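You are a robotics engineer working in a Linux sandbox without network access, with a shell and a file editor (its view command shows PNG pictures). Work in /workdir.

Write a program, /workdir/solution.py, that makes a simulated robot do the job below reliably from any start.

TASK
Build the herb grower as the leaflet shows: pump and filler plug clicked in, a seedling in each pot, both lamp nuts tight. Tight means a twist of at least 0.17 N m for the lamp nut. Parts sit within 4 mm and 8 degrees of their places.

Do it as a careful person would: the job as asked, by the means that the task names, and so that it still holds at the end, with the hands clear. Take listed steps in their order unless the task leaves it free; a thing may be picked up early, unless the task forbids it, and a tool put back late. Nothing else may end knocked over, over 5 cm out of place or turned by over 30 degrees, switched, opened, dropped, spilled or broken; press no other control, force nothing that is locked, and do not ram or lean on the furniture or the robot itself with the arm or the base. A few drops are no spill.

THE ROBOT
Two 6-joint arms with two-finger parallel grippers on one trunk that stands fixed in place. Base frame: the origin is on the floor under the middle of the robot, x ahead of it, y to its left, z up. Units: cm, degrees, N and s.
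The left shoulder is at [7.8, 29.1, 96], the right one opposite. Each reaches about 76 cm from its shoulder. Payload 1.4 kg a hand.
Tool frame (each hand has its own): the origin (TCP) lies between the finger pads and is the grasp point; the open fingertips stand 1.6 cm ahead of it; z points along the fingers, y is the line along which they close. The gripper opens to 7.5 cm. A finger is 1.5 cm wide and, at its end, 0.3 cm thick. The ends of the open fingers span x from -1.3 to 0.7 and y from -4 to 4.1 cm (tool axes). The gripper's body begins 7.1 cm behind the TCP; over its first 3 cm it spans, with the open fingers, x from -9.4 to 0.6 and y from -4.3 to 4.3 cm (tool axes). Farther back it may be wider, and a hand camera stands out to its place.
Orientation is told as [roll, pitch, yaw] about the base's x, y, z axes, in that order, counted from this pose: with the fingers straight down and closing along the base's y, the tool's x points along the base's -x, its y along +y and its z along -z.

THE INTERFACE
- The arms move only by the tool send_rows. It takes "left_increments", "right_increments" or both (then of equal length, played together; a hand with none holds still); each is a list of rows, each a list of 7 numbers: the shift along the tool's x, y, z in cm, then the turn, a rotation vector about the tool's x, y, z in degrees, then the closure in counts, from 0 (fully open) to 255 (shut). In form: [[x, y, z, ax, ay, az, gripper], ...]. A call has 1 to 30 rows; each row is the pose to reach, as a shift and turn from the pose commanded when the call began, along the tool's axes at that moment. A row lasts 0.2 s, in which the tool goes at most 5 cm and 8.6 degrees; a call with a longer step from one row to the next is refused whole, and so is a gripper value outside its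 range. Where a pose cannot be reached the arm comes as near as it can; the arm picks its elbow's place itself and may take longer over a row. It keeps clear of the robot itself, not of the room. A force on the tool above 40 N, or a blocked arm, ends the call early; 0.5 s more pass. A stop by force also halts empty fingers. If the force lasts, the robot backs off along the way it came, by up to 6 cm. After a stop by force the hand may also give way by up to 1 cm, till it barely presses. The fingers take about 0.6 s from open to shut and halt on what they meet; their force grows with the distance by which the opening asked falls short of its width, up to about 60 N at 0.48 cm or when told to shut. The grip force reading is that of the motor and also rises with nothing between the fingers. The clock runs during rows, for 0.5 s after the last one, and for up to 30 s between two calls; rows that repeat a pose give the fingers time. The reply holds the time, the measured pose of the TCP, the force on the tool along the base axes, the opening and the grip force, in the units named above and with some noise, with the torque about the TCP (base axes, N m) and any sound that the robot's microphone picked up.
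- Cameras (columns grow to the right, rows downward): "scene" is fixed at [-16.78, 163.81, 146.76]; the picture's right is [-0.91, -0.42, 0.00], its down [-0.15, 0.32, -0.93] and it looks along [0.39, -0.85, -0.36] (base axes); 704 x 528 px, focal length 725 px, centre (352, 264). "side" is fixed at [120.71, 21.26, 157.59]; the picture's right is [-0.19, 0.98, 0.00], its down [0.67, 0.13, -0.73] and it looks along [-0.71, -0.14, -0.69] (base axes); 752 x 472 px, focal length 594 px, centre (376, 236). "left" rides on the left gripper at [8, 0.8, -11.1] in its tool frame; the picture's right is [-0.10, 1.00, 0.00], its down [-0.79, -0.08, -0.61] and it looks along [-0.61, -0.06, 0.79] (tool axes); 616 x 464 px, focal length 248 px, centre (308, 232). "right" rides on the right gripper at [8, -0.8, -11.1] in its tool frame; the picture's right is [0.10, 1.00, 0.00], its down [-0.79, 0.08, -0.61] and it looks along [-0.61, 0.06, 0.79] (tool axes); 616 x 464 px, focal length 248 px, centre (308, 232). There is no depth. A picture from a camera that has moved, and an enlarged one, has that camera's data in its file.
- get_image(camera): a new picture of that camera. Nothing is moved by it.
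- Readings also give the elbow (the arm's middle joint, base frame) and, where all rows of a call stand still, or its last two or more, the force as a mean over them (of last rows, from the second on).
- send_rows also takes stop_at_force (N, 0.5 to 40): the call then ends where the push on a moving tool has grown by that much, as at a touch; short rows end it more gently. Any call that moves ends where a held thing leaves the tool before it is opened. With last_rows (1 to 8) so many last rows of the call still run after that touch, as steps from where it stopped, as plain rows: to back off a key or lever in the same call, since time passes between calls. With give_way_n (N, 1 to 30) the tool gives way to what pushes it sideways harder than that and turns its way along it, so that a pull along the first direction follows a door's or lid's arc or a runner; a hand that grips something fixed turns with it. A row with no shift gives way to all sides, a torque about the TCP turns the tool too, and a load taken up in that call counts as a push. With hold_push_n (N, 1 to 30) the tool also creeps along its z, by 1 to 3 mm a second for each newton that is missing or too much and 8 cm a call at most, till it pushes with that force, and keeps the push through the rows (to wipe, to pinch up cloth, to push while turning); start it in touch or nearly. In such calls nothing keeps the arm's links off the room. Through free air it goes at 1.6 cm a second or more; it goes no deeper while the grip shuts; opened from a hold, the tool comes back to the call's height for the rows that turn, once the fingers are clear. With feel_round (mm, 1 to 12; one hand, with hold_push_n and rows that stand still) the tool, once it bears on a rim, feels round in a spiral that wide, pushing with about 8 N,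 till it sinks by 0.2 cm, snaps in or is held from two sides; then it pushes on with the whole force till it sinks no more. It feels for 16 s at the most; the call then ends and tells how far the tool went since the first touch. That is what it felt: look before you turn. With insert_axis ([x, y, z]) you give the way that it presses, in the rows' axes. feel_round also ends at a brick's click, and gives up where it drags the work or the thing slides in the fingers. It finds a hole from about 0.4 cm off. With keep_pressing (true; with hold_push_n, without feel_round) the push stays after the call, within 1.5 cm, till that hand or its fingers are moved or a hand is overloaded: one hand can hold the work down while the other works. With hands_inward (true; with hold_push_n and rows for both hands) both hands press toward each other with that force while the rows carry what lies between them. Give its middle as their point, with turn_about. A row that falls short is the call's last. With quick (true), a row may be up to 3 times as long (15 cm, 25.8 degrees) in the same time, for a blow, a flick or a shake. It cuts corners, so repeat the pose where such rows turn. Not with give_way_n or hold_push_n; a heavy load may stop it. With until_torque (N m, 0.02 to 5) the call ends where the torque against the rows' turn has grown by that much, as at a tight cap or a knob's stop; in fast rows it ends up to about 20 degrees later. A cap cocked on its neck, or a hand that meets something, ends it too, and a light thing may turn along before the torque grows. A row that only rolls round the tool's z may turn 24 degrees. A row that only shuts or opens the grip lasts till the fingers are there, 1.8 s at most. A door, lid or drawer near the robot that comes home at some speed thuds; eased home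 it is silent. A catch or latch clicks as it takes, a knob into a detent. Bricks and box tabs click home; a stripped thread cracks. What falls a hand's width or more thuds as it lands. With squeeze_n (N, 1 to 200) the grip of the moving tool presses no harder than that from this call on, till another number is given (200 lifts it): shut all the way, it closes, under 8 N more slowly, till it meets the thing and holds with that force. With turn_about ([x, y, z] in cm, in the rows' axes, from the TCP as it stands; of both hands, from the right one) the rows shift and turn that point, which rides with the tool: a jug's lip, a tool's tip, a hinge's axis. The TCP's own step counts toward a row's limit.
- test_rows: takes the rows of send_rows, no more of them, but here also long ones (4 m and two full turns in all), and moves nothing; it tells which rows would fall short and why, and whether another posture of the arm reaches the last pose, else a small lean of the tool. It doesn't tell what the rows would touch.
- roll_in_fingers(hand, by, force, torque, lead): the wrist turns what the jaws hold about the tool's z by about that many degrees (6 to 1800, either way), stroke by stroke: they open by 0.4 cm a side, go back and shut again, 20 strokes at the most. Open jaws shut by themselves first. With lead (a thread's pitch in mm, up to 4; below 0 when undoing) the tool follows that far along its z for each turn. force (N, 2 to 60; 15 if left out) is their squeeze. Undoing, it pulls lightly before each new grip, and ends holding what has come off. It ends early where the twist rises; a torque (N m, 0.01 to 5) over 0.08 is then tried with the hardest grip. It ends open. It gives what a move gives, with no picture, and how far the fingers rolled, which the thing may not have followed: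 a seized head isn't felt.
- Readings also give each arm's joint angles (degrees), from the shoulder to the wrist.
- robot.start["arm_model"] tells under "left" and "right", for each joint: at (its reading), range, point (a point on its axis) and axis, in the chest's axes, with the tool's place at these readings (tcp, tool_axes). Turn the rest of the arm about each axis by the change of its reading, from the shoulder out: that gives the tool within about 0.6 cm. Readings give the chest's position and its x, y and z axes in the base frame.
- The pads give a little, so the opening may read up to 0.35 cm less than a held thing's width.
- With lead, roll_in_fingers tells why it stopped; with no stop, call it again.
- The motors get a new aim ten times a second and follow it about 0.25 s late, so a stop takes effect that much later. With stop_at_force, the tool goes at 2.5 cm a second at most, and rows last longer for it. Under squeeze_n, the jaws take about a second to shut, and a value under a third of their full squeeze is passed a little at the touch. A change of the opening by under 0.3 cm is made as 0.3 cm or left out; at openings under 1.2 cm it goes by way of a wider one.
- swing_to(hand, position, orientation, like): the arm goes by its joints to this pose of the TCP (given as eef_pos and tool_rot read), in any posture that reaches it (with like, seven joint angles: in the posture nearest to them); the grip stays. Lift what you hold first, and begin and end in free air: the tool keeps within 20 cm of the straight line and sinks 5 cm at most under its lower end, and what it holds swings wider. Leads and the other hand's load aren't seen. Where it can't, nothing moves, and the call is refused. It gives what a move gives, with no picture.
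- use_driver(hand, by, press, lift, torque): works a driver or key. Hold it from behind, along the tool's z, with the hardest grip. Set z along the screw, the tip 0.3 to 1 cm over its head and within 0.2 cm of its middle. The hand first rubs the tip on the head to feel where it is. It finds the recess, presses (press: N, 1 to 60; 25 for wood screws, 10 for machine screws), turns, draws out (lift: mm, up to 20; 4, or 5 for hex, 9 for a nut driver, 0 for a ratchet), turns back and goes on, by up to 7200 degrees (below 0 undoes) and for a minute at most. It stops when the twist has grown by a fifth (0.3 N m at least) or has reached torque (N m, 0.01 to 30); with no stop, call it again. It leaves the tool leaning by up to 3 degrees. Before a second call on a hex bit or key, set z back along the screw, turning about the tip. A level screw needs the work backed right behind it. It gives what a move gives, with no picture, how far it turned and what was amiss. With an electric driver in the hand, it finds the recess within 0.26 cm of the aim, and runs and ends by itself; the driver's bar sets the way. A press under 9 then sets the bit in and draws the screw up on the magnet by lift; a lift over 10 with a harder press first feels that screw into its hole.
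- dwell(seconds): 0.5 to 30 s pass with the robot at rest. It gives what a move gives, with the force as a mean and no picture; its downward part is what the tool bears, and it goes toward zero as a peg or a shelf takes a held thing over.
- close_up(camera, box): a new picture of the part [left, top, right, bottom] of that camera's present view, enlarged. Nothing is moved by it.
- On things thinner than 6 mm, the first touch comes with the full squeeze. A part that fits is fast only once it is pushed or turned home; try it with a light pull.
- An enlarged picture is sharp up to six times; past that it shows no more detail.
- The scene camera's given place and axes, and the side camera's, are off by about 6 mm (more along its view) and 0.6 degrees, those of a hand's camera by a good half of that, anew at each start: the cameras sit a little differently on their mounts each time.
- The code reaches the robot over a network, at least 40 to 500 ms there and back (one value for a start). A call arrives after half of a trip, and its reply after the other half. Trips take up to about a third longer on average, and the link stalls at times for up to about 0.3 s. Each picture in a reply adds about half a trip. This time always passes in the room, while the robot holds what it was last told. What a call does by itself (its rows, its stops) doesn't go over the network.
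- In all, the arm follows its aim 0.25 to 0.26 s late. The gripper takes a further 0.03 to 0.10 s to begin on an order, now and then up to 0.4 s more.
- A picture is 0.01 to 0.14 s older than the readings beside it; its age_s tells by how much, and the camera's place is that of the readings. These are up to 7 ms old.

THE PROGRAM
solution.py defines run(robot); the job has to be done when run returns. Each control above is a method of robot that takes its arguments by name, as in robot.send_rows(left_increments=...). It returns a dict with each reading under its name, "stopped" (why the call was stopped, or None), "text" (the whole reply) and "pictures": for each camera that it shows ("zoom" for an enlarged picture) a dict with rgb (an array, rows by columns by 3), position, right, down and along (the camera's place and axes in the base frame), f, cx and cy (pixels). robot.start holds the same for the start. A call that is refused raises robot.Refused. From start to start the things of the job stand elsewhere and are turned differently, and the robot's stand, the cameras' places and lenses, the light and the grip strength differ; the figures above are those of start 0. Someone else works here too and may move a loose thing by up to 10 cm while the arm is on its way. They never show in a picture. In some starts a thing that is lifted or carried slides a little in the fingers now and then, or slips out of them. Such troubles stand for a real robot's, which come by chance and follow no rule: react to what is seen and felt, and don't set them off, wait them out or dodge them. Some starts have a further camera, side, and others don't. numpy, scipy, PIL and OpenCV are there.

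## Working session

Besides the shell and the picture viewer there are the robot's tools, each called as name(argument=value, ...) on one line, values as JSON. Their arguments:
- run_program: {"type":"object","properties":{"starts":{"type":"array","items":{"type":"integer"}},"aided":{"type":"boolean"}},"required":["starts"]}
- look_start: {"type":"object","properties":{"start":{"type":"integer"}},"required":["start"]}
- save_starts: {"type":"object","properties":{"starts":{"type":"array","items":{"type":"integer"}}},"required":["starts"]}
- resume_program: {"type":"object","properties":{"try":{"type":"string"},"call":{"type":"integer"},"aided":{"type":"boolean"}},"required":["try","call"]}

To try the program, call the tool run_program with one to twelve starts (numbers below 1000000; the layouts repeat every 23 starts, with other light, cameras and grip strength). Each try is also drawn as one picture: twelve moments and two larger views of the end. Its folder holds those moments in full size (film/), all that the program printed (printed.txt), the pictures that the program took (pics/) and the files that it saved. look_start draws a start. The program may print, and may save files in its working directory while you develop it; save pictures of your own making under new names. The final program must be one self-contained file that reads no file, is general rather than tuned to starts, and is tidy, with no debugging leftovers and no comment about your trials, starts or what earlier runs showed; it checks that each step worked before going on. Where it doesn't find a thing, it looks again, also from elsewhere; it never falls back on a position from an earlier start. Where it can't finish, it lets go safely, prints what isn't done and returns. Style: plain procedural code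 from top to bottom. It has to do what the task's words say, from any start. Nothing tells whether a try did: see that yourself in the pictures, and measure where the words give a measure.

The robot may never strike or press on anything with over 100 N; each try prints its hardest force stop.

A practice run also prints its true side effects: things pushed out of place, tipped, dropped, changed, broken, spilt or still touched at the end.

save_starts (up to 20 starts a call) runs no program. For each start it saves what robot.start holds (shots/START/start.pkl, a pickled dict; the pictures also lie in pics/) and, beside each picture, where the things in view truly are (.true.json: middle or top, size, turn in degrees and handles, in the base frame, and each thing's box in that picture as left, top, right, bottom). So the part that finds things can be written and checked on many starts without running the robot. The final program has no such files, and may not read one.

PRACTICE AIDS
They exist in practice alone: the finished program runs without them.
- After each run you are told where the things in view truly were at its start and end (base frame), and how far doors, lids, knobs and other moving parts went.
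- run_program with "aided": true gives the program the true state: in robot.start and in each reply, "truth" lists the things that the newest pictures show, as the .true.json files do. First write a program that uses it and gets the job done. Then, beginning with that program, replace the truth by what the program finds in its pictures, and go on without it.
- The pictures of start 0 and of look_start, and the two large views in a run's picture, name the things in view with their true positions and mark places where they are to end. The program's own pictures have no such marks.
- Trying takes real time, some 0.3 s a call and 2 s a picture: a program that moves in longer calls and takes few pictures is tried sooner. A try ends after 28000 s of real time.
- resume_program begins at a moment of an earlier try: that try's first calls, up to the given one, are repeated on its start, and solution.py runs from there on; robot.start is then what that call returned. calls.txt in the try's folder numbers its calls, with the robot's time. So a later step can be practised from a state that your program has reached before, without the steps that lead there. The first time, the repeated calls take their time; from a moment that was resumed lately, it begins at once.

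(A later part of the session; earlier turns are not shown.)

```bash
cd /workdir; cat src/ground.py src/find.py src/job.py
```

```text
# ---------------------------------------------------------------- the table

WOOD_RGB, MAT_RGB = np.array([193.0, 161.0, 108.0]), np.array([145.0, 133.0, 101.0])
CELL = 0.3
MAP_CORNER, MAP_SIZE = np.array([-15.0, -96.0]), (370, 640)
MAP = np.stack(np.indices(MAP_SIZE), axis=2) * CELL + MAP_CORNER


def from_above(view, image, z):
    """A picture laid onto the map of the level plane at a height."""
    lens = np.array([[view["f"], 0, view["centre"][0]], [0, view["f"], view["centre"][1]], [0, 0, 1]])
    H = lens @ inv(view["eye"]["T"])[:3] @ np.array([[0, CELL, MAP_CORNER[0]], [CELL, 0, MAP_CORNER[1]], [0, 0, z], [0, 0, 1]])
    return cv2.warpPerspective(image, H, MAP_SIZE[::-1], flags=cv2.INTER_LINEAR | cv2.WARP_INVERSE_MAP)


def sharpness(view, z):
    """How well a view would show each cell of the map, from 0 to 1."""
    C = view["eye"]["T"]
    depth = (MAP - C[:2, 3]) @ C[:2, 2] + (z - C[2, 3]) * C[2, 2]
    return np.float32((depth > 5) / np.maximum(7 * depth / view["f"], 1) ** 2)


def relief(views, heights):
    """For each cell of the map: the height at which the views agree best about the grain there, and how well."""
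    grains, weights = [], []
    for view in views:
        weights.append(from_above(view, np.float32(~view["hidden"]), np.mean(heights)) * sharpness(view, np.mean(heights)))
        grey = np.log(view["rgb"].mean(2, dtype=np.float32) + 8)
        grain = cv2.GaussianBlur(grey, (0, 0), 0.9) - cv2.GaussianBlur(grey, (0, 0), 3)
        grains.append(grain / np.sqrt(cv2.GaussianBlur(grain ** 2, (0, 0), 3) + 1e-5) * ~view["hidden"])
    best, level = np.zeros(MAP_SIZE, np.float32), np.zeros(MAP_SIZE)
    for z in heights:
        laid = [from_above(view, grain, z) * weight for view, grain, weight in zip(views, grains, weights)]
        agreement = cv2.blur(sum(laid) ** 2 - sum(one ** 2 for one in laid), (9, 9))
        level[agreement > best] = z
        best = np.maximum(best, agreement)
    return level, best / (cv2.blur(sum(weights) ** 2 - sum(weight ** 2 for weight in weights), (9, 9)) + 2)


def main_plane(points, thickness, suits):
    """The plane that most points lie in, among those whose upward normal suits: a point, that normal and the points."""
    chance = np.random.default_rng(0)
    best = np.zeros(len(points), bool)
    for a, b, c in points[chance.integers(len(points), size=(3000, 3))]:
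        normal = unit(np.cross(b - a, c - a))
        if normal @ normal > 0.5 and suits(normal * np.sign(normal[2])):
            best = max(best, np.abs((points - a) @ normal) < thickness, key=np.count_nonzero)
    for _ in range(4):
        middle = points[best].mean(0)
        normal = np.linalg.svd(points[best] - middle, full_matrices=False)[2][2]
        best = np.abs((points - middle) @ normal) < thickness
    return middle, normal * np.sign(normal[2]), points[best]


def crowded(points, radius, count):
    return points[KDTree(points).query_ball_point(points, radius, return_length=True) > count]


def find_table(views, points):
    """Find the table top by its grain."""
    near = points[(np.linalg.norm(points[:, :2], axis=1) < 100) & (points[:, 2] > 50), 2]
    lowest = min(z for z in near if np.mean(np.abs(near - z) < 1.5) > 0.05)
    level, agreement = relief(views, lowest + np.arange(-4.5, 3.5, 0.2))
    grained = np.dstack([MAP, level])[::3, ::3][agreement[::3, ::3] > 0.3]
    middle, _, top = main_plane(grained, 0.2, lambda normal: normal[2] > 0.999)
    JOB.update(table=middle[2], wood=crowded(top, 6, 30))
    rim = cv2.boxPoints(cv2.minAreaRect(np.float32(JOB["wood"][:, :2])))
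    table = dict(kind="table", shape=shape(solid([(x, y, middle[2] - d) for x, y in rim for d in (0, 3)], WOOD)), T=pose())
    JOB["on table"] = off_by([table], middle[2]) < 4
    return table


def find_board(points, table):
    """The board that holds the leaflet: the largest steep face over the table, with what stands behind it."""
    over = clearances(points * [1, 1, 0] + JOB["table"] * UP, [table]) < 1
    middle, normal, face = main_plane(points[over & (points[:, 2] > JOB["table"] + 3)], 0.3, lambda normal: normal[2] < 0.8)
    along = unit(np.cross(UP, normal))
    rising = np.cross(normal, along) / np.cross(normal, along)[2]
    ends = (face - middle) @ along
    corners = np.array([middle + end * along + (z - middle[2]) * rising
                        for end in (ends.min() - 2.5, ends.max() + 2.5) for z in (JOB["table"], face[:, 2].max() + 4)])
    JOB["square"] = np.array([along, np.cross(UP, along), UP]).T
    return dict(kind="board", shape=shape(solid(np.vstack([corners, corners - 15 * normal * [1, 1, 0]]), WHITE)), T=pose())


def find_slab(views, kind, half_x, half_y, low, high, warmer, allowed):
    """A slab that lies square to the board, found by being warmer or cooler in colour than what is round it."""
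    total, weights = np.zeros(MAP_SIZE, np.float32), 1e-3
    for view in views:
        rgb = from_above(view, view["balanced"], high)
        weight = from_above(view, np.float32(~view["hidden"]), high) * sharpness(view, high) ** 2
        total += np.clip(np.log((rgb[..., 0] + 12) / (rgb[..., 1] + 12)), 0.06, 0.25) * weight
        weights += weight
    size = int((half_x + half_y) / CELL) + 5
    cells = (np.stack(np.indices((2 * size + 1,) * 2), axis=2) - size) * CELL @ JOB["square"][:2, :2]
    outside = (np.abs(cells) - [half_x, half_y]).max(2)
    inner, outer = (outside > -0.8) & (outside < 0), (outside > 0) & (outside < 0.8)
    score = cv2.filter2D(total / weights, -1, warmer * (inner / inner.sum() - outer / outer.sum())) * allowed
    x, y = MAP.reshape(-1, 2)[score.argmax()]
    return dict(kind=kind, shape=shape(solid(block(half_x, half_y, low, high), WOOD)), T=pose([x, y, 0], JOB["square"]))


def off_by(bodies, z, most=5.0):
    """For each cell of the map at a height, the distance to some bodies."""
    return clearances(np.dstack([MAP, np.full(MAP_SIZE, z)]).reshape(-1, 3), bodies, most).reshape(MAP_SIZE)


def find_fittings(views):
    """The mat, and on it the seedlings' rack and the two sticks that the posts lie on."""
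    top = JOB["mat"] = JOB["table"] + 0.9
    found = [find_slab(views, "mat", 42, 16, top - 3, top, -1, JOB["on table"])]
    inside = ndimage.binary_erosion(off_by(found, top - 0.5) < 0, iterations=10)
    learn_gains(views, np.c_[MAP[inside], np.full(inside.sum(), top)][::7], MAT_RGB, 50)
    found.append(find_slab(views, "rack", 11.2, 2.3, top - 1, top + 1.5, 1, inside))
    for _ in range(2):
        found.append(find_slab(views, "stick", 5.6, 0.45, top - 1, top + 0.8, 1, inside & (off_by(found[1:], top) > 2.5)))
    return found


def learn_gains(views, points, colour, percentile):
    """Set each camera's gains so that a surface has its known colour."""
    for camera in {view["camera"] for view in views}:
        seen = [colour[None]]
        for view in (view for view in views if view["camera"] == camera):
            pixels, depth = project(view, points)
            u, v = pixels[in_picture(view, pixels, depth)].astype(int).T
            rgb = view["rgb"][v, u]
            seen.append(rgb[~view["hidden"][v, u] & (rgb[:, 0] > 1.1 * rgb[:, 2] + 8)])
        JOB["lenses"][camera]["gain"] = colour / np.percentile(np.vstack(seen), percentile, axis=0)
        print('   gain',camera,JOB["lenses"][camera]["gain"])  # DEV
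    for view in views:
        balance(view)


# ---------------------------------------------------------------- finding the parts

LOOK_ALIKES = (("tank",), ("deck",), ("bar",), ("plug",), ("nut",), ("pot", "pump", "seedling"), ("post",))
ALL_NUDGES = np.vstack([np.zeros(6), np.eye(6), -np.eye(6)])
LEVEL_NUDGES = ALL_NUDGES[~ALL_NUDGES[:, 2:5].any(1)]


def resting(kind, x, y, floor, tilt, yaw):
    """A part with its middle over a place, its axis tilted toward a direction and its lowest point on a floor."""
    form, R = SHAPES[kind], turn([0, 0, yaw]) @ turn([0, tilt, 0])
    middle = R @ form["middle"]
    return dict(kind=kind, shape=form, T=pose([x - middle[0], y - middle[1], floor - (form["points"] @ R[2]).min()], R))


def colour_map(views, z, known):
    """For each cell of the map at a height, how far the views agree on each colour there, leaving out known solids."""
    total = np.zeros((*MAP_SIZE, OTHER + 1), np.float32)
    for view in views:
        shown = np.float32(~view["hidden"])
        for pixels, depth in (project(view, points) for points in known):
            if depth.max() > 1:
                cv2.fillConvexPoly(shown, cv2.convexHull(np.int32(np.round(pixels[depth > 1]))), 0)
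        rgb, weight = from_above(view, view["balanced"], z), from_above(view, cv2.erode(shown, None), z) * sharpness(view, z)
        total[weight > 0.1] += colours_of(rgb[weight > 0.1]) * weight[weight > 0.1, None]
    return total / (total[..., OTHER:] + 0.2)


def likely_places(kind, colours):
    """Places and directions at which a colour map looks most like a part from above."""
    size = int(SHAPES[kind]["radius"] / CELL) + 8
    cells = (np.indices((2 * size + 1,) * 2).reshape(2, -1).T - size) * CELL
    rays = unit(np.c_[cells, np.full(len(cells), -500)])
    best, yaws = np.zeros(MAP_SIZE, np.float32), np.zeros(MAP_SIZE)
    for yaw in range(0, 180, 4) if size > 25 else (0,):
        seen = cast(500 * UP, rays, [resting(kind, 0, 0, 0, RESTS[kind][0], yaw)])[2].reshape(2 * size + 1, -1)
        inside = seen != OTHER
        around = ndimage.binary_dilation(inside, iterations=7) & ~ndimage.binary_dilation(inside, iterations=2)
        score = sum(cv2.filter2D(colours[..., colour] ** 2, -1, (seen == colour) / inside.sum() - around / around.sum())
                    for colour in np.unique(seen[inside]))
        yaws[score > best] = yaw
        best = np.maximum(best, score)
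    peaks = (best == ndimage.maximum_filter(best, 13)) & (best > 0.12) & JOB["on table"]
    return np.c_[MAP[peaks], yaws[peaks]][np.argsort(-best[peaks])]


def best_views(views, point, count=6):
    """The nearest views that show a point."""
    def shows(view):
        pixel, depth = project(view, point)
        return in_picture(view, pixel, depth, 10) and not view["hidden"][int(pixel[1]), int(pixel[0])]
    return sorted(filter(shows, views), key=lambda view: np.linalg.norm(view["eye"]["T"][:3, 3] - point) / view["f"])[:count]


def patches_of(views, point, radius, scene):
    """Bundles of sight lines round a point, with the colours seen and what the known things explain of them."""
    patches = []
    spacing = max(0.3, radius / 25)
    for view in views:
        origin = view["eye"]["T"][:3, 3]
        across = np.linalg.svd([point - origin])[2][1:]
        grid = np.mgrid[-radius:radius:spacing, -radius:radius:spacing].reshape(2, -1).T
        points = point + grid[np.linalg.norm(grid, axis=1) < radius] @ across
        pixels, depth = project(view, points)
        u, v = np.clip(np.round(pixels), 0, view["size"] - 1).astype(int).T
        keep = in_picture(view, pixels, depth) & ~view["hidden"][v, u]
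        rays, suits = unit(points[keep] - origin), colours_of(view["balanced"][v[keep], u[keep]])
        suits[:, OTHER] = 0.5
        depth, _, colour = cast(origin, rays, scene)
        patches.append(dict(origin=origin, rays=rays, suits=suits, depth=depth, area=spacing ** 2 / len(views),
                            explained=suits[np.arange(len(rays)), colour]))
    return patches


def likeness(body, patches):
    """How much more of the patches a body would explain, and how much of them it would cover, in cm2."""
    gain, area = 0.0, 0.0
    for patch in patches:
        depth, _, colour = cast(patch["origin"], patch["rays"], [body])
        k = np.flatnonzero(depth < patch["depth"])
        gain += (patch["suits"][k, colour[k]] - patch["explained"][k]).sum() * patch["area"]
        area += len(k) * patch["area"]
    return gain, area


def identify(views, guesses, nudges):
    """The part that best explains what the views show at one place, from guesses that are nudged about and fitted."""
    radius = max(guess["shape"]["radius"] for guess in guesses)
    patches = patches_of(views, np.mean([middle_of(guess) for guess in guesses], axis=0), radius + 2, JOB["scene"])
    tried = []
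    for guess in sorted(guesses, key=lambda guess: -likeness(guess, patches)[0]):
        if len(tried) < 5 and all(other["kind"] != guess["kind"] or angle(other["T"][:3, 2], guess["T"][:3, 2]) > 40
                                  for other in tried):
            for step in (1.0, 1.0, 0.7, 0.5, 0.3) * (len(nudges) // 6):
                nudged = [shifted(about(middle_of(guess), by[3:] * 40 / radius) @ guess["T"], by[:3]) for by in step * nudges]
                guess["T"] = max(nudged, key=lambda T: likeness(dict(guess, T=T), patches)[0])
            tried.append(fitted(guess, views, patches))
    best = max(tried, key=merit)
    if best["kind"] in ("pump", "post", "plug"):
        tried.append(fitted(dict(best, T=best["T"] @ about(best["shape"]["middle"] - 0.25 * UP, [180, 0, 0])), views, patches))
    print('     ',middle_of(best),len(views),*['%s %d g%.1f s%.2f m%.2f|'%(g['kind'],angle(g['T'][:3,2],UP),g['gain'],g['gain']/(g['area']+.01),g['match']) for g in sorted(tried,key=merit)[::-1][:3]])  # DEV
    return max(tried, key=merit)


def fitted(guess, views, patches):
    tilting = 40 / max(guess["shape"]["radius"], 2)
    fit(views, [alone(guess, 1.5, 1.5, 0.7, tilting, tilting, 30)], JOB["scene"], (1.0, 0.7, 0.4, 0.25), True)
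    guess["gain"], guess["area"] = likeness(guess, patches)
    return guess


def merit(guess):
    return guess["gain"] * (0.3 + guess["match"])


def admit(body, views, least):
    """Add a part to the scene if it fits well enough, set squarely on its floor if it fits about as well that way."""
    if body["match"] > least and body["gain"] > 0.3 + 0.3 * body["area"]:
        kind, T, middle = body["kind"], body["T"], middle_of(body)
        tilt = min((tilt for tilt in RESTS[kind] if tilt != 45), key=lambda tilt: abs(tilt - angle(T[:3, 2], UP)))
        yaw = np.degrees(np.arctan2(*T[1::-1, 2 if tilt % 180 else 0]))
        square = min((resting(kind, *middle[:2], JOB["table"] + floor, tilt, yaw) for floor in (0, 0.9, 1.7)),
                     key=lambda one: math.dist(middle_of(one), middle))
        fit(views, [alone(square, 0.5, 0.5, 0.02, 0.02, 0.02, 10)], JOB["scene"], (0.5, 0.25), True)
        body["square"] = square["match"] > body["match"] - 0.08
        JOB["scene"].append(dict(body, T=square["T"]) if body["square"] else body)


def of_kind(*kinds):
    return [body for body in JOB["scene"] if body["kind"] in kinds]


def missing(kinds):
    return [kind for kind in kinds for _ in range(COUNTS[kind] - len(of_kind(kind)))]


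def find_parts(views):
    """Add to the scene those missing parts that the views show lying free, the plainest first."""
    for kinds, least in itertools.product(LOOK_ALIKES, (0.72, 0.6, 0.45)):
        if not missing(kinds):
            continue
        z = JOB["table"] + HEIGHTS[kinds[0]]
        known = [apply(body["T"], body["shape"]["skin"]) for body in of_kind(*COUNTS, "board")]
        for x, y, yaw in likely_places(kinds[0], colour_map(views, z, known))[:len(missing(kinds)) + 3]:
            near = best_views(views, np.array([x, y, z]))
            guesses = [resting(kind, x, y, JOB["table"] + floor, tilt, yaw + spin) for kind in sorted(set(missing(kinds)))
                       for tilt in RESTS[kind] for floor in ((0.5, 1.6) if kind == "post" else (0.1, 0.9))
                       for spin in (range(0, 360, 180 if kind == "post" else 30) if tilt % 180 else (0,))]
            if guesses and len(near) > 1:
                admit(identify(near, guesses, LEVEL_NUDGES), near, least)


def find_fallen(views, kind, place):
    """Add to the scene a part that lies anyhow near a place, on or in other things: there the views show its colour unexplained."""
    form = SHAPES[kind]
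    points = np.mgrid[-20:20:0.8, -20:20:0.8, 0.6:23:0.8].reshape(3, -1).T + [*place[:2], JOB["table"]]
    room = clearances(points, JOB["scene"], 5)
    points = points[(room > 0.2) & (room < min(form["radius"] + 1, 5))]
    votes, voters = np.zeros(len(points)), np.full(len(points), 0.5)
    for view in views:
        origin, (pixels, depth) = view["eye"]["T"][:3, 3], project(view, points)
        u, v = np.clip(np.round(pixels), 0, view["size"] - 1).astype(int).T
        met, _, colour = cast(origin, unit(points - origin), JOB["scene"])
        suits = colours_of(view["balanced"][v, u])
        shown = in_picture(view, pixels, depth) & ~view["hidden"][v, u] & (met > np.linalg.norm(points - origin, axis=1))
        votes += shown * suits[:, form["solids"][0]["colour"]] * (1 - 0.6 * suits[np.arange(len(points)), colour])
        voters += shown
    votes /= voters
    wanted = len(missing([kind]))
    for _ in range(3):
        if len(missing([kind])) < wanted or np.sum(votes > 0.5) < 3:
            return
        cloud = points[votes > max(0.5, 0.75 * votes.max())]
        cloud = cloud[max(KDTree(cloud).query_ball_point(cloud, form["radius"]), key=len)]
        middle = cloud.mean(0)
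        yaw = np.degrees(np.arctan2(*np.linalg.svd(cloud - middle, full_matrices=False)[2][0, 1::-1]))
        turns = [turn([0, 0, yaw + spin]) @ turn([0, tilt, 0]) for tilt in (0, 40, 65, 90, 115, 140, 180)
                 for spin in (range(0, 360, 30) if tilt % 180 else (0,))]
        near = best_views(views, middle)
        if len(near) > 1:
            admit(identify(near, [dict(kind=kind, shape=form, T=pose(middle, R) @ pose(-form["middle"])) for R in turns], ALL_NUDGES), near, 0.5)
        votes[np.linalg.norm(points - middle, axis=1) < form["radius"] + 1] = 0


def forget(body):
    JOB["scene"] = [other for other in JOB["scene"] if other is not body]


# ---------------------------------------------------------------- getting to know the table

def find_ground(views):
    points = calibrate(views)
    note(JOB["reply"])
    table = find_table(views, points)
    JOB["scene"] = of_kind("trunk") + [table, find_board(points, table)]
    learn_gains(views, JOB["wood"], WOOD_RGB, 35)
    JOB["scene"] += find_fittings(views)


def look_at(spot, toward=UP):
    """A view of a spot from about a direction, in a list that is empty if there is none to be had."""
    hand = nearer_hand(spot)
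    park(other_of(hand))
    return [take(hand)] if aim(hand, spot, 23, toward) else []


def sweep(count):
    """Views of spots that zigzag along the mat."""
    spots = [(x, 8 * (-1) ** i - 3, JOB["mat"] + 5) for i, x in enumerate(np.linspace(-46, 46, count))]
    return [view for spot in apply(of_kind("mat")[0]["T"], spots) for view in look_at(spot)]


def get_to_know():
    """Learn the arms' faults and find everything, by a look round and then closer looks all over the mat."""
    views = survey()
    find_ground(views)
    JOB["scene"].append(dict(of_kind("mat")[0], kind="unknown", shape=shape(solid(block(60, 25, JOB["mat"], JOB["mat"] + 7)))))
    views += sweep(14)
    find_ground(views)
    find_parts(views)
    if missing(COUNTS):
        views += sweep(11)
        find_parts(views)
    if missing(["tank"]):
        raise Trouble("the tank can't be found")
    of_kind("tank")[0]["seat"] = pose()
    for hand in HANDS:
        face_tank(hand)
    say('found', *['\n   %s m%.2f w%.2f %d %s' % (b["kind"], b["match"], b["weakest"], b["square"], truly(b, JOB["robot"].start.get("truth"))) for b in of_kind(*COUNTS)])  # DEV


def look_for(kind):
    """Look for a missing part: from several sides at the place where it was lost, then all over the mat."""
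    wanted = len(missing([kind]))
    place = JOB["lost"].get(kind, middle_of(*of_kind("tank")))
    spot = np.r_[place[:2], JOB["mat"] + 5]
    views = [view for i in range(4) for view in look_at(spot, 1.8 * UP + turn([0, 0, 90 * i + 35 * JOB["attempt"]])[0])]
    for wider in (False, True):
        if len(missing([kind])) == wanted:
            views += sweep(9 + JOB["attempt"] % 4) if wider else []
            find_parts(views)
        if len(missing([kind])) == wanted:
            find_fallen(views, kind, place)
    say('looked', len(views), 'missing', missing(COUNTS), JOB["scene"][-1]["kind"], truly(JOB["scene"][-1]))  # DEV
    if all("seat" in body for body in of_kind(kind)):
        raise Trouble("the %s can't be found" % kind)


# ---------------------------------------------------------------- the job

# The leaflet's steps: the part, the part that takes it, its places along that part, its height on it and how it is put.
STEPS = (("pump", "tank", (0,), 0.77, insert), ("deck", "tank", (0,), 5.3, insert), ("plug", "deck", (0,), 2.47, insert),
         ("pot", "deck", POT_HOLES, -2.15, drop_in), ("seedling", "pot", (0,), 0.33, drop_in),
         ("post", "tank", SOCKETS, 2.4, insert), ("bar", "tank", (0,), 17.35, hang_bar), ("nut", "post", (0,), 16.23, start_nut))


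def recover(kept_kind=None):
    """Take stock after a trouble and draw the hands back. A load is set down unless it is of a kind that is to be kept."""
    for hand, arm in ARMS.items():
        if arm["load"]:
            ask("dwell", seconds=1)
            if not grips(hand, arm["load"]["kind"]):
                lose(arm["load"])
                let_go(hand, 0, False)
        if room_at(hand, arm["true"], arm["width"], world_for(hand), carried_by(hand)) < 2.5:
            lift(hand, 4)
        if arm["load"] and arm["load"]["kind"] != kept_kind:
            set_down_anywhere(hand)


def seat_part(kind, host, seat, put):
    """Fetch a part unless one is held, put it on its seat and check it there. Gives the part."""
    hand = next((hand for hand in HANDS if ARMS[hand]["load"]), None)
    JOB["clicked"] = False
    if not hand:
        if missing([kind]):
            look_for(kind)
        for body in of_kind(kind) if kind not in ("pump", "plug", "nut") else ():
            if "seat" not in body and gap(body["T"], host["T"] @ seat)[0] < 0.6 and body["T"][2, 2] > 0.98:
                return check_seat(body, host, seat)
        if kind == "post":
            clear_site(host)
        hand = bring(kind, host["T"] @ (leaning(host, seat) if kind == "bar" else seat))
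    keep('holding ' + kind)  # DEV
    return check_seat(ARMS[hand]["load"], host, put(hand, host, seat))


def mount(kind, host, seat, put):
    """Get one part onto its seat, trying again after whatever goes wrong."""
    body = {}
    for attempt in range(8):
        JOB["attempt"] = attempt
        try:
            if attempt:
                recover(kind if attempt % 2 else None)
            if "seat" not in body:
                body = seat_part(kind, host, seat, put)
            if kind == "nut":
                screw_down(body, host, seat)
                check_seat(body, host, seat)
            body["done"] = True  # DEV
            return
        except (Trouble, JOB["robot"].Refused) as trouble:
            say('TROUBLE', trouble)  # DEV
            print("Trouble with the %s: %s" % (kind, trouble))
    raise Trouble("the %s couldn't be fitted" % kind)


def stand_clear():
    """Put down whatever is held and take both hands away."""
    for action, argument in ((recover, None), (park, "left"), (park, "right")):
        with contextlib.suppress(Trouble, JOB["robot"].Refused):
            action(argument)


def run(robot):
    steps = list(STEPS)
    try:
        if resumed(robot): pass  # DEV
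        else:  # DEV
          begin(robot)  # DEV
          get_to_know()  # DEV
        while steps:
            kind, host_kind, places, height, put = steps[0]
            source = np.mean([middle_of(body) for body in of_kind(kind, "tank")], axis=0)
            seats = [(host, pose([x, 0, height])) for host in of_kind(host_kind) for x in places]
            for host, seat in sorted(seats, key=lambda pair: -math.dist((pair[0]["T"] @ pair[1])[:3, 3], source)):
                if any(b.get("done") and gap(b["T"], host["T"] @ seat)[0] < 1.5 for b in of_kind(kind)): continue  # DEV
                keep('STEP ' + kind)  # DEV
                mount(kind, host, seat, put)
            steps.pop(0)
    except (Trouble, robot.Refused) as trouble:
        print("Not done: %s, because %s." % (", ".join(step[0] for step in steps), trouble))
    stand_clear()
    say('END', len(steps)); final_truth()  # DEV
```

```bash
cd /workdir; cat src/plan.py
```

```text
# ---------------------------------------------------------------- keeping clear of things

CHANCE = np.random.default_rng(0)


def world_of(bodies, other_arm):
    return dict(bodies=bodies, skin=np.vstack([apply(body["T"], body["shape"]["skin"]) for body in bodies]), other=other_arm)


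def world_for(hand, *but):
    """What an arm has to keep clear of: the scene and the other arm, less its own load and some bodies."""
    bodies = [body for body in JOB["scene"] if all(body is not other for other in (ARMS[hand]["load"], *but))]
    return world_of(bodies, robot_bodies(other_of(hand)))


def other_of(hand):
    return HANDS[hand == "left"]


def carried_by(hand):
    return ARMS[hand]["load"] and (ARMS[hand]["load"], ARMS[hand]["grasp"])


def room_of(movers, world, most=2.5):
    """The least distance from some bodies to a world, told up to `most`."""
    points = np.vstack([apply(body["T"], body["shape"]["skin"]) for body in movers])
    near = world["skin"][np.all((world["skin"] > points.min(0) - most) & (world["skin"] < points.max(0) + most), axis=1)]
    least = clearances(points, world["bodies"], most).min()
    return min(least, clearances(near, movers, most).min()) if len(near) and least > 0 else least


def room_at(hand, q, width, world, carried=None, most=2.5):
    """How clear of a world an arm is, with a body and its place in the tool's frame if it carries one.

    The fingers, whose shape and place are known best, may come 0.4 cm nearer than the rest."""
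    arm = arm_bodies(hand, q, width)
    load = [dict(carried[0], T=arm[0]["T"] @ carried[1])] if carried else []
    least = most
    for movers, grace in ((arm[:1] + load, 0), (arm[1:3], 0.4), (arm[5:], -0.5), (arm[4:5], -0.5)):
        least = min(least, room_of(movers, world, least - grace) + grace)
        if least < 0.4:
            return least
    points = np.vstack([apply(body["T"], body["shape"]["skin"][::3]) for body in arm + load])
    return clearances(points, world["other"], least + 5).min() - 5


def raised(q, by):
    return np.clip(q + [0, -by, 0, 0.7 * by, 0, 0], np.minimum(q, JOINT_LOW + 8), np.maximum(q, JOINT_HIGH - 8))


def route(hand, goal):
    """A clear path of joint angles from where an arm is to a goal, or None. Branches are grown from both ends till they meet."""
    arm, world = ARMS[hand], world_for(hand)
    ends = [arm["true"], goal]
    places = [chain(hand, q)[0][:3, 3] for q in ends]
    rooms = [room_at(hand, q, arm["width"], world, carried_by(hand)) for q in ends]

    def clear(q):
        place = chain(hand, q)[0][:3, 3]
        needed = min(2.0, *(min(room, 0.7 * room) - 0.1 + 0.15 * math.dist(place, end) for room, end in zip(rooms, places)))
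        return room_at(hand, q, arm["width"], world, carried_by(hand)) > needed

    def free(a, b):
        return all(map(clear, CHANCE.permutation(by_joints(hand, a, b, 1.5, 5))))
    trees = [[[end]] for end in ends]
    for count in range(1, 700):
        tree, other = trees[count % 2], trees[1 - count % 2]
        if count < 8:
            branch = [tree[0][0], raised(tree[0][0], (0, 6, 14, 26)[count // 2])]
        else:
            stem, spread = tree[CHANCE.integers(len(tree), size=2).max()], CHANCE.uniform(2, 14)
            q = raised(stem[-1], spread) + CHANCE.normal(0, spread, 6) * [0.6, 0.6, 1, 1, 1.5, 2]
            branch = stem + [np.clip(q, np.minimum(stem[-1], JOINT_LOW + 12), np.maximum(stem[-1], JOINT_HIGH - 12))]
        if free(*branch[-2:]):
            tree.append(branch)
            for rest in sorted(other, key=lambda rest: np.linalg.norm(rest[-1] - branch[-1]))[:4]:
                if free(branch[-1], rest[-1]):
                    return shortened(hand, (branch + rest[::-1])[::1 - 2 * (count % 2)], free)
    return None


def shortened(hand, stops, free):
    """The path through some joint angles, leaving out those that it can freely do without."""
    path = []
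    while len(stops) > 1:
        skip = next(i for i in range(len(stops) - 1, 0, -1) if i == 1 or free(stops[0], stops[i]))
        path, stops = path + by_joints(hand, stops[0], stops[skip]) + [stops[skip]], stops[skip:]
    return path


def path_through(hand, poses):
    path = [reach(hand, T, 0.5) for T in poses]
    if any(q is None for q in path):
        raise Trouble("a pose is out of the %s arm's reach" % hand)
    return path


def strain(q):
    """A cost for joints that are near the ends of their ranges, endless beyond them."""
    spare = leeway(q)
    return np.where(spare.min(-1) > 3, (ramp(spare, np.array([10, 10, 30, 15, 15, 15]), 0) ** 2).sum(-1) * 4, np.inf)


def viewpoints(hand, point, distance, toward):
    """Joint angles from which a hand's camera has a free view of a point, from as near a direction as may be."""
    arm, world = ARMS[hand], world_for(hand)
    turns = np.array([tool_turn(*angles) for angles in
                      itertools.product(range(-180, 180, 15), range(-40, 61, 10), (-30, -15, 0, 15, 30))])
    poses = np.tile(np.eye(4), (len(turns), 1, 1))
    sight = turns @ unit([-0.3, 0, 1])
    poses[:, :3, :3], poses[:, :3, 3] = turns, point - distance * sight - turns @ arm["mount"][:3, 3]
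    q = joints_for(hand, poses)
    cost = strain(q) + 8 * sight @ unit(toward) + np.abs(np.nan_to_num(q) - arm["true"]).max(1) / 150
    for i in np.argsort(cost)[:min(150, np.isfinite(cost).sum())]:
        free = cast(point - distance * sight[i], sight[i:i + 1], world["bodies"] + world["other"])[0][0] > distance - 3.5
        if free and reach(hand, poses[i]) is not None and room_at(hand, q[i], arm["width"], world, carried_by(hand)) > 2:
            yield q[i]


def go(hand, goal):
    path = route(hand, goal)
    if path is None:
        dump_route(hand, goal)  # DEV
        raise Trouble("no clear way for the %s arm" % hand)
    travel(hand, path)


def travel(hand, path):
    """Follow a path through free air, after which the tool has to stand near its command."""
    arm = ARMS[hand]
    arm["lead"] = np.zeros(6)
    follow(hand, path)
    if max(np.divide(gap(arm["command"], arm["read"]), (0.7, 2))) > 1:
        say('resync', gap(arm["command"], arm["read"]))  # DEV
        anchor(hand)


def park(hand):
    """Take an arm up and to its own side."""
    if abs(ARMS[hand]["true"] - parked(hand)).max() > 5:
        go(hand, parked(hand))


def parked(hand):
    return ARMS[hand].get("post", np.array([35 * SIDE[hand], -15, 100, 60, 0, 0]))


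def face_tank(hand):
    """Choose the wrist angles with which a parked arm watches the tank."""
    def cost(q):
        C = chain(hand, q)[0] @ ARMS[hand]["mount"]
        return angle(C[:3, :3] @ [0, -0.5, 1], middle_of(*of_kind("tank")) + 8 * UP - C[:3, 3]) + 0.3 * abs(q[4]) + 0.1 * abs(q[3] - 60)
    wrists = itertools.product(range(0, 81, 8), range(-64, 65, 8), range(-100, 101, 10))
    ARMS[hand]["post"] = min((np.r_[parked(hand)[:3], wrist] for wrist in wrists), key=cost)


def nearer_hand(point):
    return HANDS[int(point[1] < 0)]


def aim(hand, point, distance, toward=UP):
    """Bring a hand's camera to where it sees a point. Tells whether that could be done."""
    for q in itertools.islice(viewpoints(hand, point, distance, toward), 3):
        path = route(hand, q)
        if path:
            travel(hand, path)
            return True
    return False


# ---------------------------------------------------------------- choosing grasps and the way to a seat

# For each part: its width where it is gripped, the squeeze, the turn about its axis that changes nothing, the depth to
# which it goes into its seat, and the grips: place along its length, height of the fingertips on it and a cost.
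WIDTHS = dict(pump=2.78, deck=2.98, plug=2.9, pot=4.58, seedling=2.98, post=1.38, bar=3.8, nut=2.36)
SQUEEZES = dict(pump=200, deck=200, plug=200, pot=10, seedling=5, post=200, bar=200, nut=200)
SYMMETRY = dict(pump=15, deck=180, plug=15, pot=15, seedling=15, post=90, bar=180, nut=15)
DEPTHS = dict(pump=0.6, deck=0.7, plug=0.6, pot=3.2, seedling=4.0, post=3.15, bar=2.2, nut=0.9)
GRIPS = dict(pump=((0, 1.15, 0),), deck=((0, 1.3, 0),), plug=((0, 0.8, 0),), pot=((0, 3.1, 0),), seedling=((0, 3.6, 0),),
             post=((0, 12.5, 0), (0, 10, 0), (0, 7, 1), (0, 3.5, 2)), nut=((0, 0.2, 0),),
             bar=tuple((x, 0.2, x * x / 12) for x in (0, -3, 3, -6, 6, -9, 9, -13, 13)))
FALLS = dict(pot=0.4, seedling=1.1)
PAD = 0.9
TIP = np.array([(-0.7, 0, 0.65), (0.4, 0, 0.65), (0.7, 0, -0.1), (-1.25, 0, -0.1)])


def grasps_of(kind):
    """Tool poses in a part's frame that hold it, and their costs."""
    headings = range(0, 180, 15) if kind == "deck" else (0,)
    tilts = range(-60, 61, 5) if kind in ("deck", "bar") else range(-135, 136, 5)
    grasps, costs = [], []
    for (x, tips, cost), heading, tilt in itertools.product(GRIPS[kind], headings, tilts):
        R = tool_turn(heading, tilt)
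        if kind == "post":
            x = np.sign(tilt) * (0.42 - (np.sign(tilt) * TIP @ R[0]).max())
        grasps.append(pose([x, 0, tips - (TIP @ R[2]).min()], R) @ pose([0, 0, -PAD]))
        costs.append(cost)
    return np.array(grasps), np.array(costs)


def spins_of(kind):
    return np.array([pose(R=turn([0, 0, a])) for a in range(0, 360, SYMMETRY[kind])])


def awkwardness(hand, tools):
    """A cost for tool poses that are strained, tilted or far off; endless where out of reach or in the table."""
    lowest = np.min([tools[..., 2, :] @ np.r_[corner, 1] for corner in PALM_CORNERS], axis=0)
    far = ramp(np.linalg.norm(tools[..., :2, 3] - ARM_BASE[hand][:2], axis=-1), 45, 80)
    return np.where(lowest > JOB["table"] + 0.5, strain(joints_for(hand, tools)) + 5 * far + 3 * (1 + tools[..., 2, 2]), np.inf)


def over(hand, T, rise):
    """The tool pose from which to come down on a pose: straight above it, or drawn in where that is out of reach."""
    inward = unit((ARM_BASE[hand] - T[:3, 3]) * [1, 1, 0])
    poses = (shifted(T, rise * (UP + slant * inward)) for slant in (0, 0.15, 0.3))
    return next((above for above in poses if reach(hand, above) is not None), None)


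def hover(hand, T, rise):
    """Bring a hand over a pose, by a clear way."""
    above = over(hand, T, rise)
    if above is None:
        raise Trouble("a pose is out of the %s arm's reach" % hand)
    go(hand, joints_for(hand, above))


def crowding(hand, T, rise, width, world):
    """A cost for how near the hand comes to things on its way down to a pose; endless where it can't get there."""
    above = over(hand, T, rise)
    rooms = []
    for share in (0, 1, 0.15, 0.35, 0.55, 0.78):
        q = None if above is None else reach(hand, between(T, above, share), 2)
        rooms.append(0 if q is None else room_at(hand, q, width, world, most=1.3 + (share == 1)))
        if rooms[-1] < 0.5 + 0.3 * (share == 1):
            return np.inf
    return 6 * (1.3 - min(rooms[1:])) + 2 * (1.3 - rooms[0]) + 3 * (2.3 - rooms[1])


def free_rests(body, count=200):
    """Poses in which a part could be put down for a while, on the mat or the table, well clear of edges and all else."""
    kind, mat = body["kind"], of_kind("mat")[0]
    rests = []
    tilts = [tilt for tilt in RESTS[kind] if tilt not in (45, 180)]
    for _ in range(60 * count):
        place = apply(mat["T"], CHANCE.uniform(-1, 1, 3) * [58, 22, 0] + JOB["table"] * UP)
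        floor = "mat" if clearances(place[None], [mat])[0] < 0 else "table"
        T = resting(kind, *place[:2], JOB[floor], CHANCE.choice(tilts + tilts[-1:]), CHANCE.uniform(0, 360))["T"]
        points = apply(T, body["shape"]["skin"])
        rim = cv2.convexHull(np.float32([apply(one["T"], one["shape"]["points"])[:, :2] for one in of_kind(floor)]))
        if all(cv2.pointPolygonTest(rim, point[:2], True) > (1 if floor == "mat" else 4) for point in points[::3]) and \
                clearances(points, [one for one in JOB["scene"] if one is not body and one["kind"] not in ("table", floor)], 1.6).min() > 1.5:
            rests.append(T)
            if len(rests) == count:
                break
    return rests


def plan_moves(body, seat, rests, start=None):
    """The cheapest way to get a part to its seat, by way of any of the rests, as (hand, tool pose, next rest) for the
    first move, with the cost of them all. The next rest is None if it goes straight there. Gives None if there is no way."""
    kind = body["kind"]
    grasps, costs = grasps_of(kind)
    stations = np.array([body["T"] if start is None else start, shifted(seat, FALLS.get(kind, 0) * UP)] + rests)
    tools = stations[:, None, None] @ spins_of(kind) @ grasps[:, None]
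    table = np.stack([awkwardness(hand, tools) for hand in HANDS], 1) + costs[:, None]
    if kind == "nut" and seat[2, 3] > JOB["table"] + 10:
        table[1, :, grasps[:, 2, :3] @ tool_turn(0, 45)[2] < 0.99] = np.inf
    tools = np.broadcast_to(tools[:, None], (*table.shape, 4, 4))
    checked, feared, worlds = np.zeros(table.shape, bool), 0, {}
    for count in range(3000):
        if count % 20 == 0:
            feared += 0.5
            table[~checked] += 0.5
            best = table.min(3).reshape(len(stations), -1)
        totals, trail = np.r_[0, np.full(len(stations) - 1, np.inf)], []
        for _ in range(4):
            holding = totals[:, None] + best
            arriving = holding.min(0) + best + 12
            totals = arriving.min(1)
            trail.append((totals[1], holding.argmin(0), arriving.argmin(1)))
        moves = int(np.argmin([total for total, _, _ in trail]))
        if np.isinf(trail[moves][0]):
            return None
        used, station = [], 1
        for _, sources, holds in trail[moves::-1]:
            used += [(station, holds[station]), (sources[holds[station]], holds[station])]
            station = used[-1][0]
        entries = [(n, *divmod(hold, len(grasps))) for n, hold in used]
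        entries = [(*entry, table[entry].argmin()) for entry in entries]
        doubtful = sorted(entry for entry in entries if not checked[entry])
        if not doubtful:
            if start is None and rests: print('   plan',kind,round(trail[moves][0],1),checked.sum(),*['\n      %s %s %s tilt %d th %d c%.1f %s'%(HANDS[e[1]][0],e[0],stations[e[0]][:3,3],angle(stations[e[0]][:3,2],UP),np.degrees(np.arctan2(-grasps[e[2]][2,0],-grasps[e[2]][2,2])),table[e],joints_for(HANDS[e[1]],tools[e]).round()) for e in entries[::-1]])  # DEV
            return HANDS[entries[-1][1]], tools[entries[-1]], stations[entries[-2][0]] if moves else None, trail[moves][0]
        n, h, k, _ = entry = doubtful[0]
        if (n, h) not in worlds:
            worlds[n, h] = world_with(HANDS[h], body, stations[n])
        table[entry] += crowding(HANDS[h], tools[entry], rise_of(kind, n == 1), opening_for(kind, n == 1), worlds[n, h]) - feared
        checked[entry], best[n, h * len(grasps) + k] = True, table[n, h, k].min()
    return None


def rise_of(kind, seated):
    return (6.5 if kind == "pump" else DEPTHS[kind] + 2) if seated else 5


def opening_for(kind, seated):
    return WIDTHS[kind] + (0.8 if seated else 1.5)


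def world_with(hand, body, T):
    """The world as it would be with a part elsewhere and the other arm parked."""
    bodies = [dict(other, T=T) if other is body else other for other in JOB["scene"]]
    return world_of(bodies, arm_bodies(other_of(hand), parked(other_of(hand)), 7.5))
```

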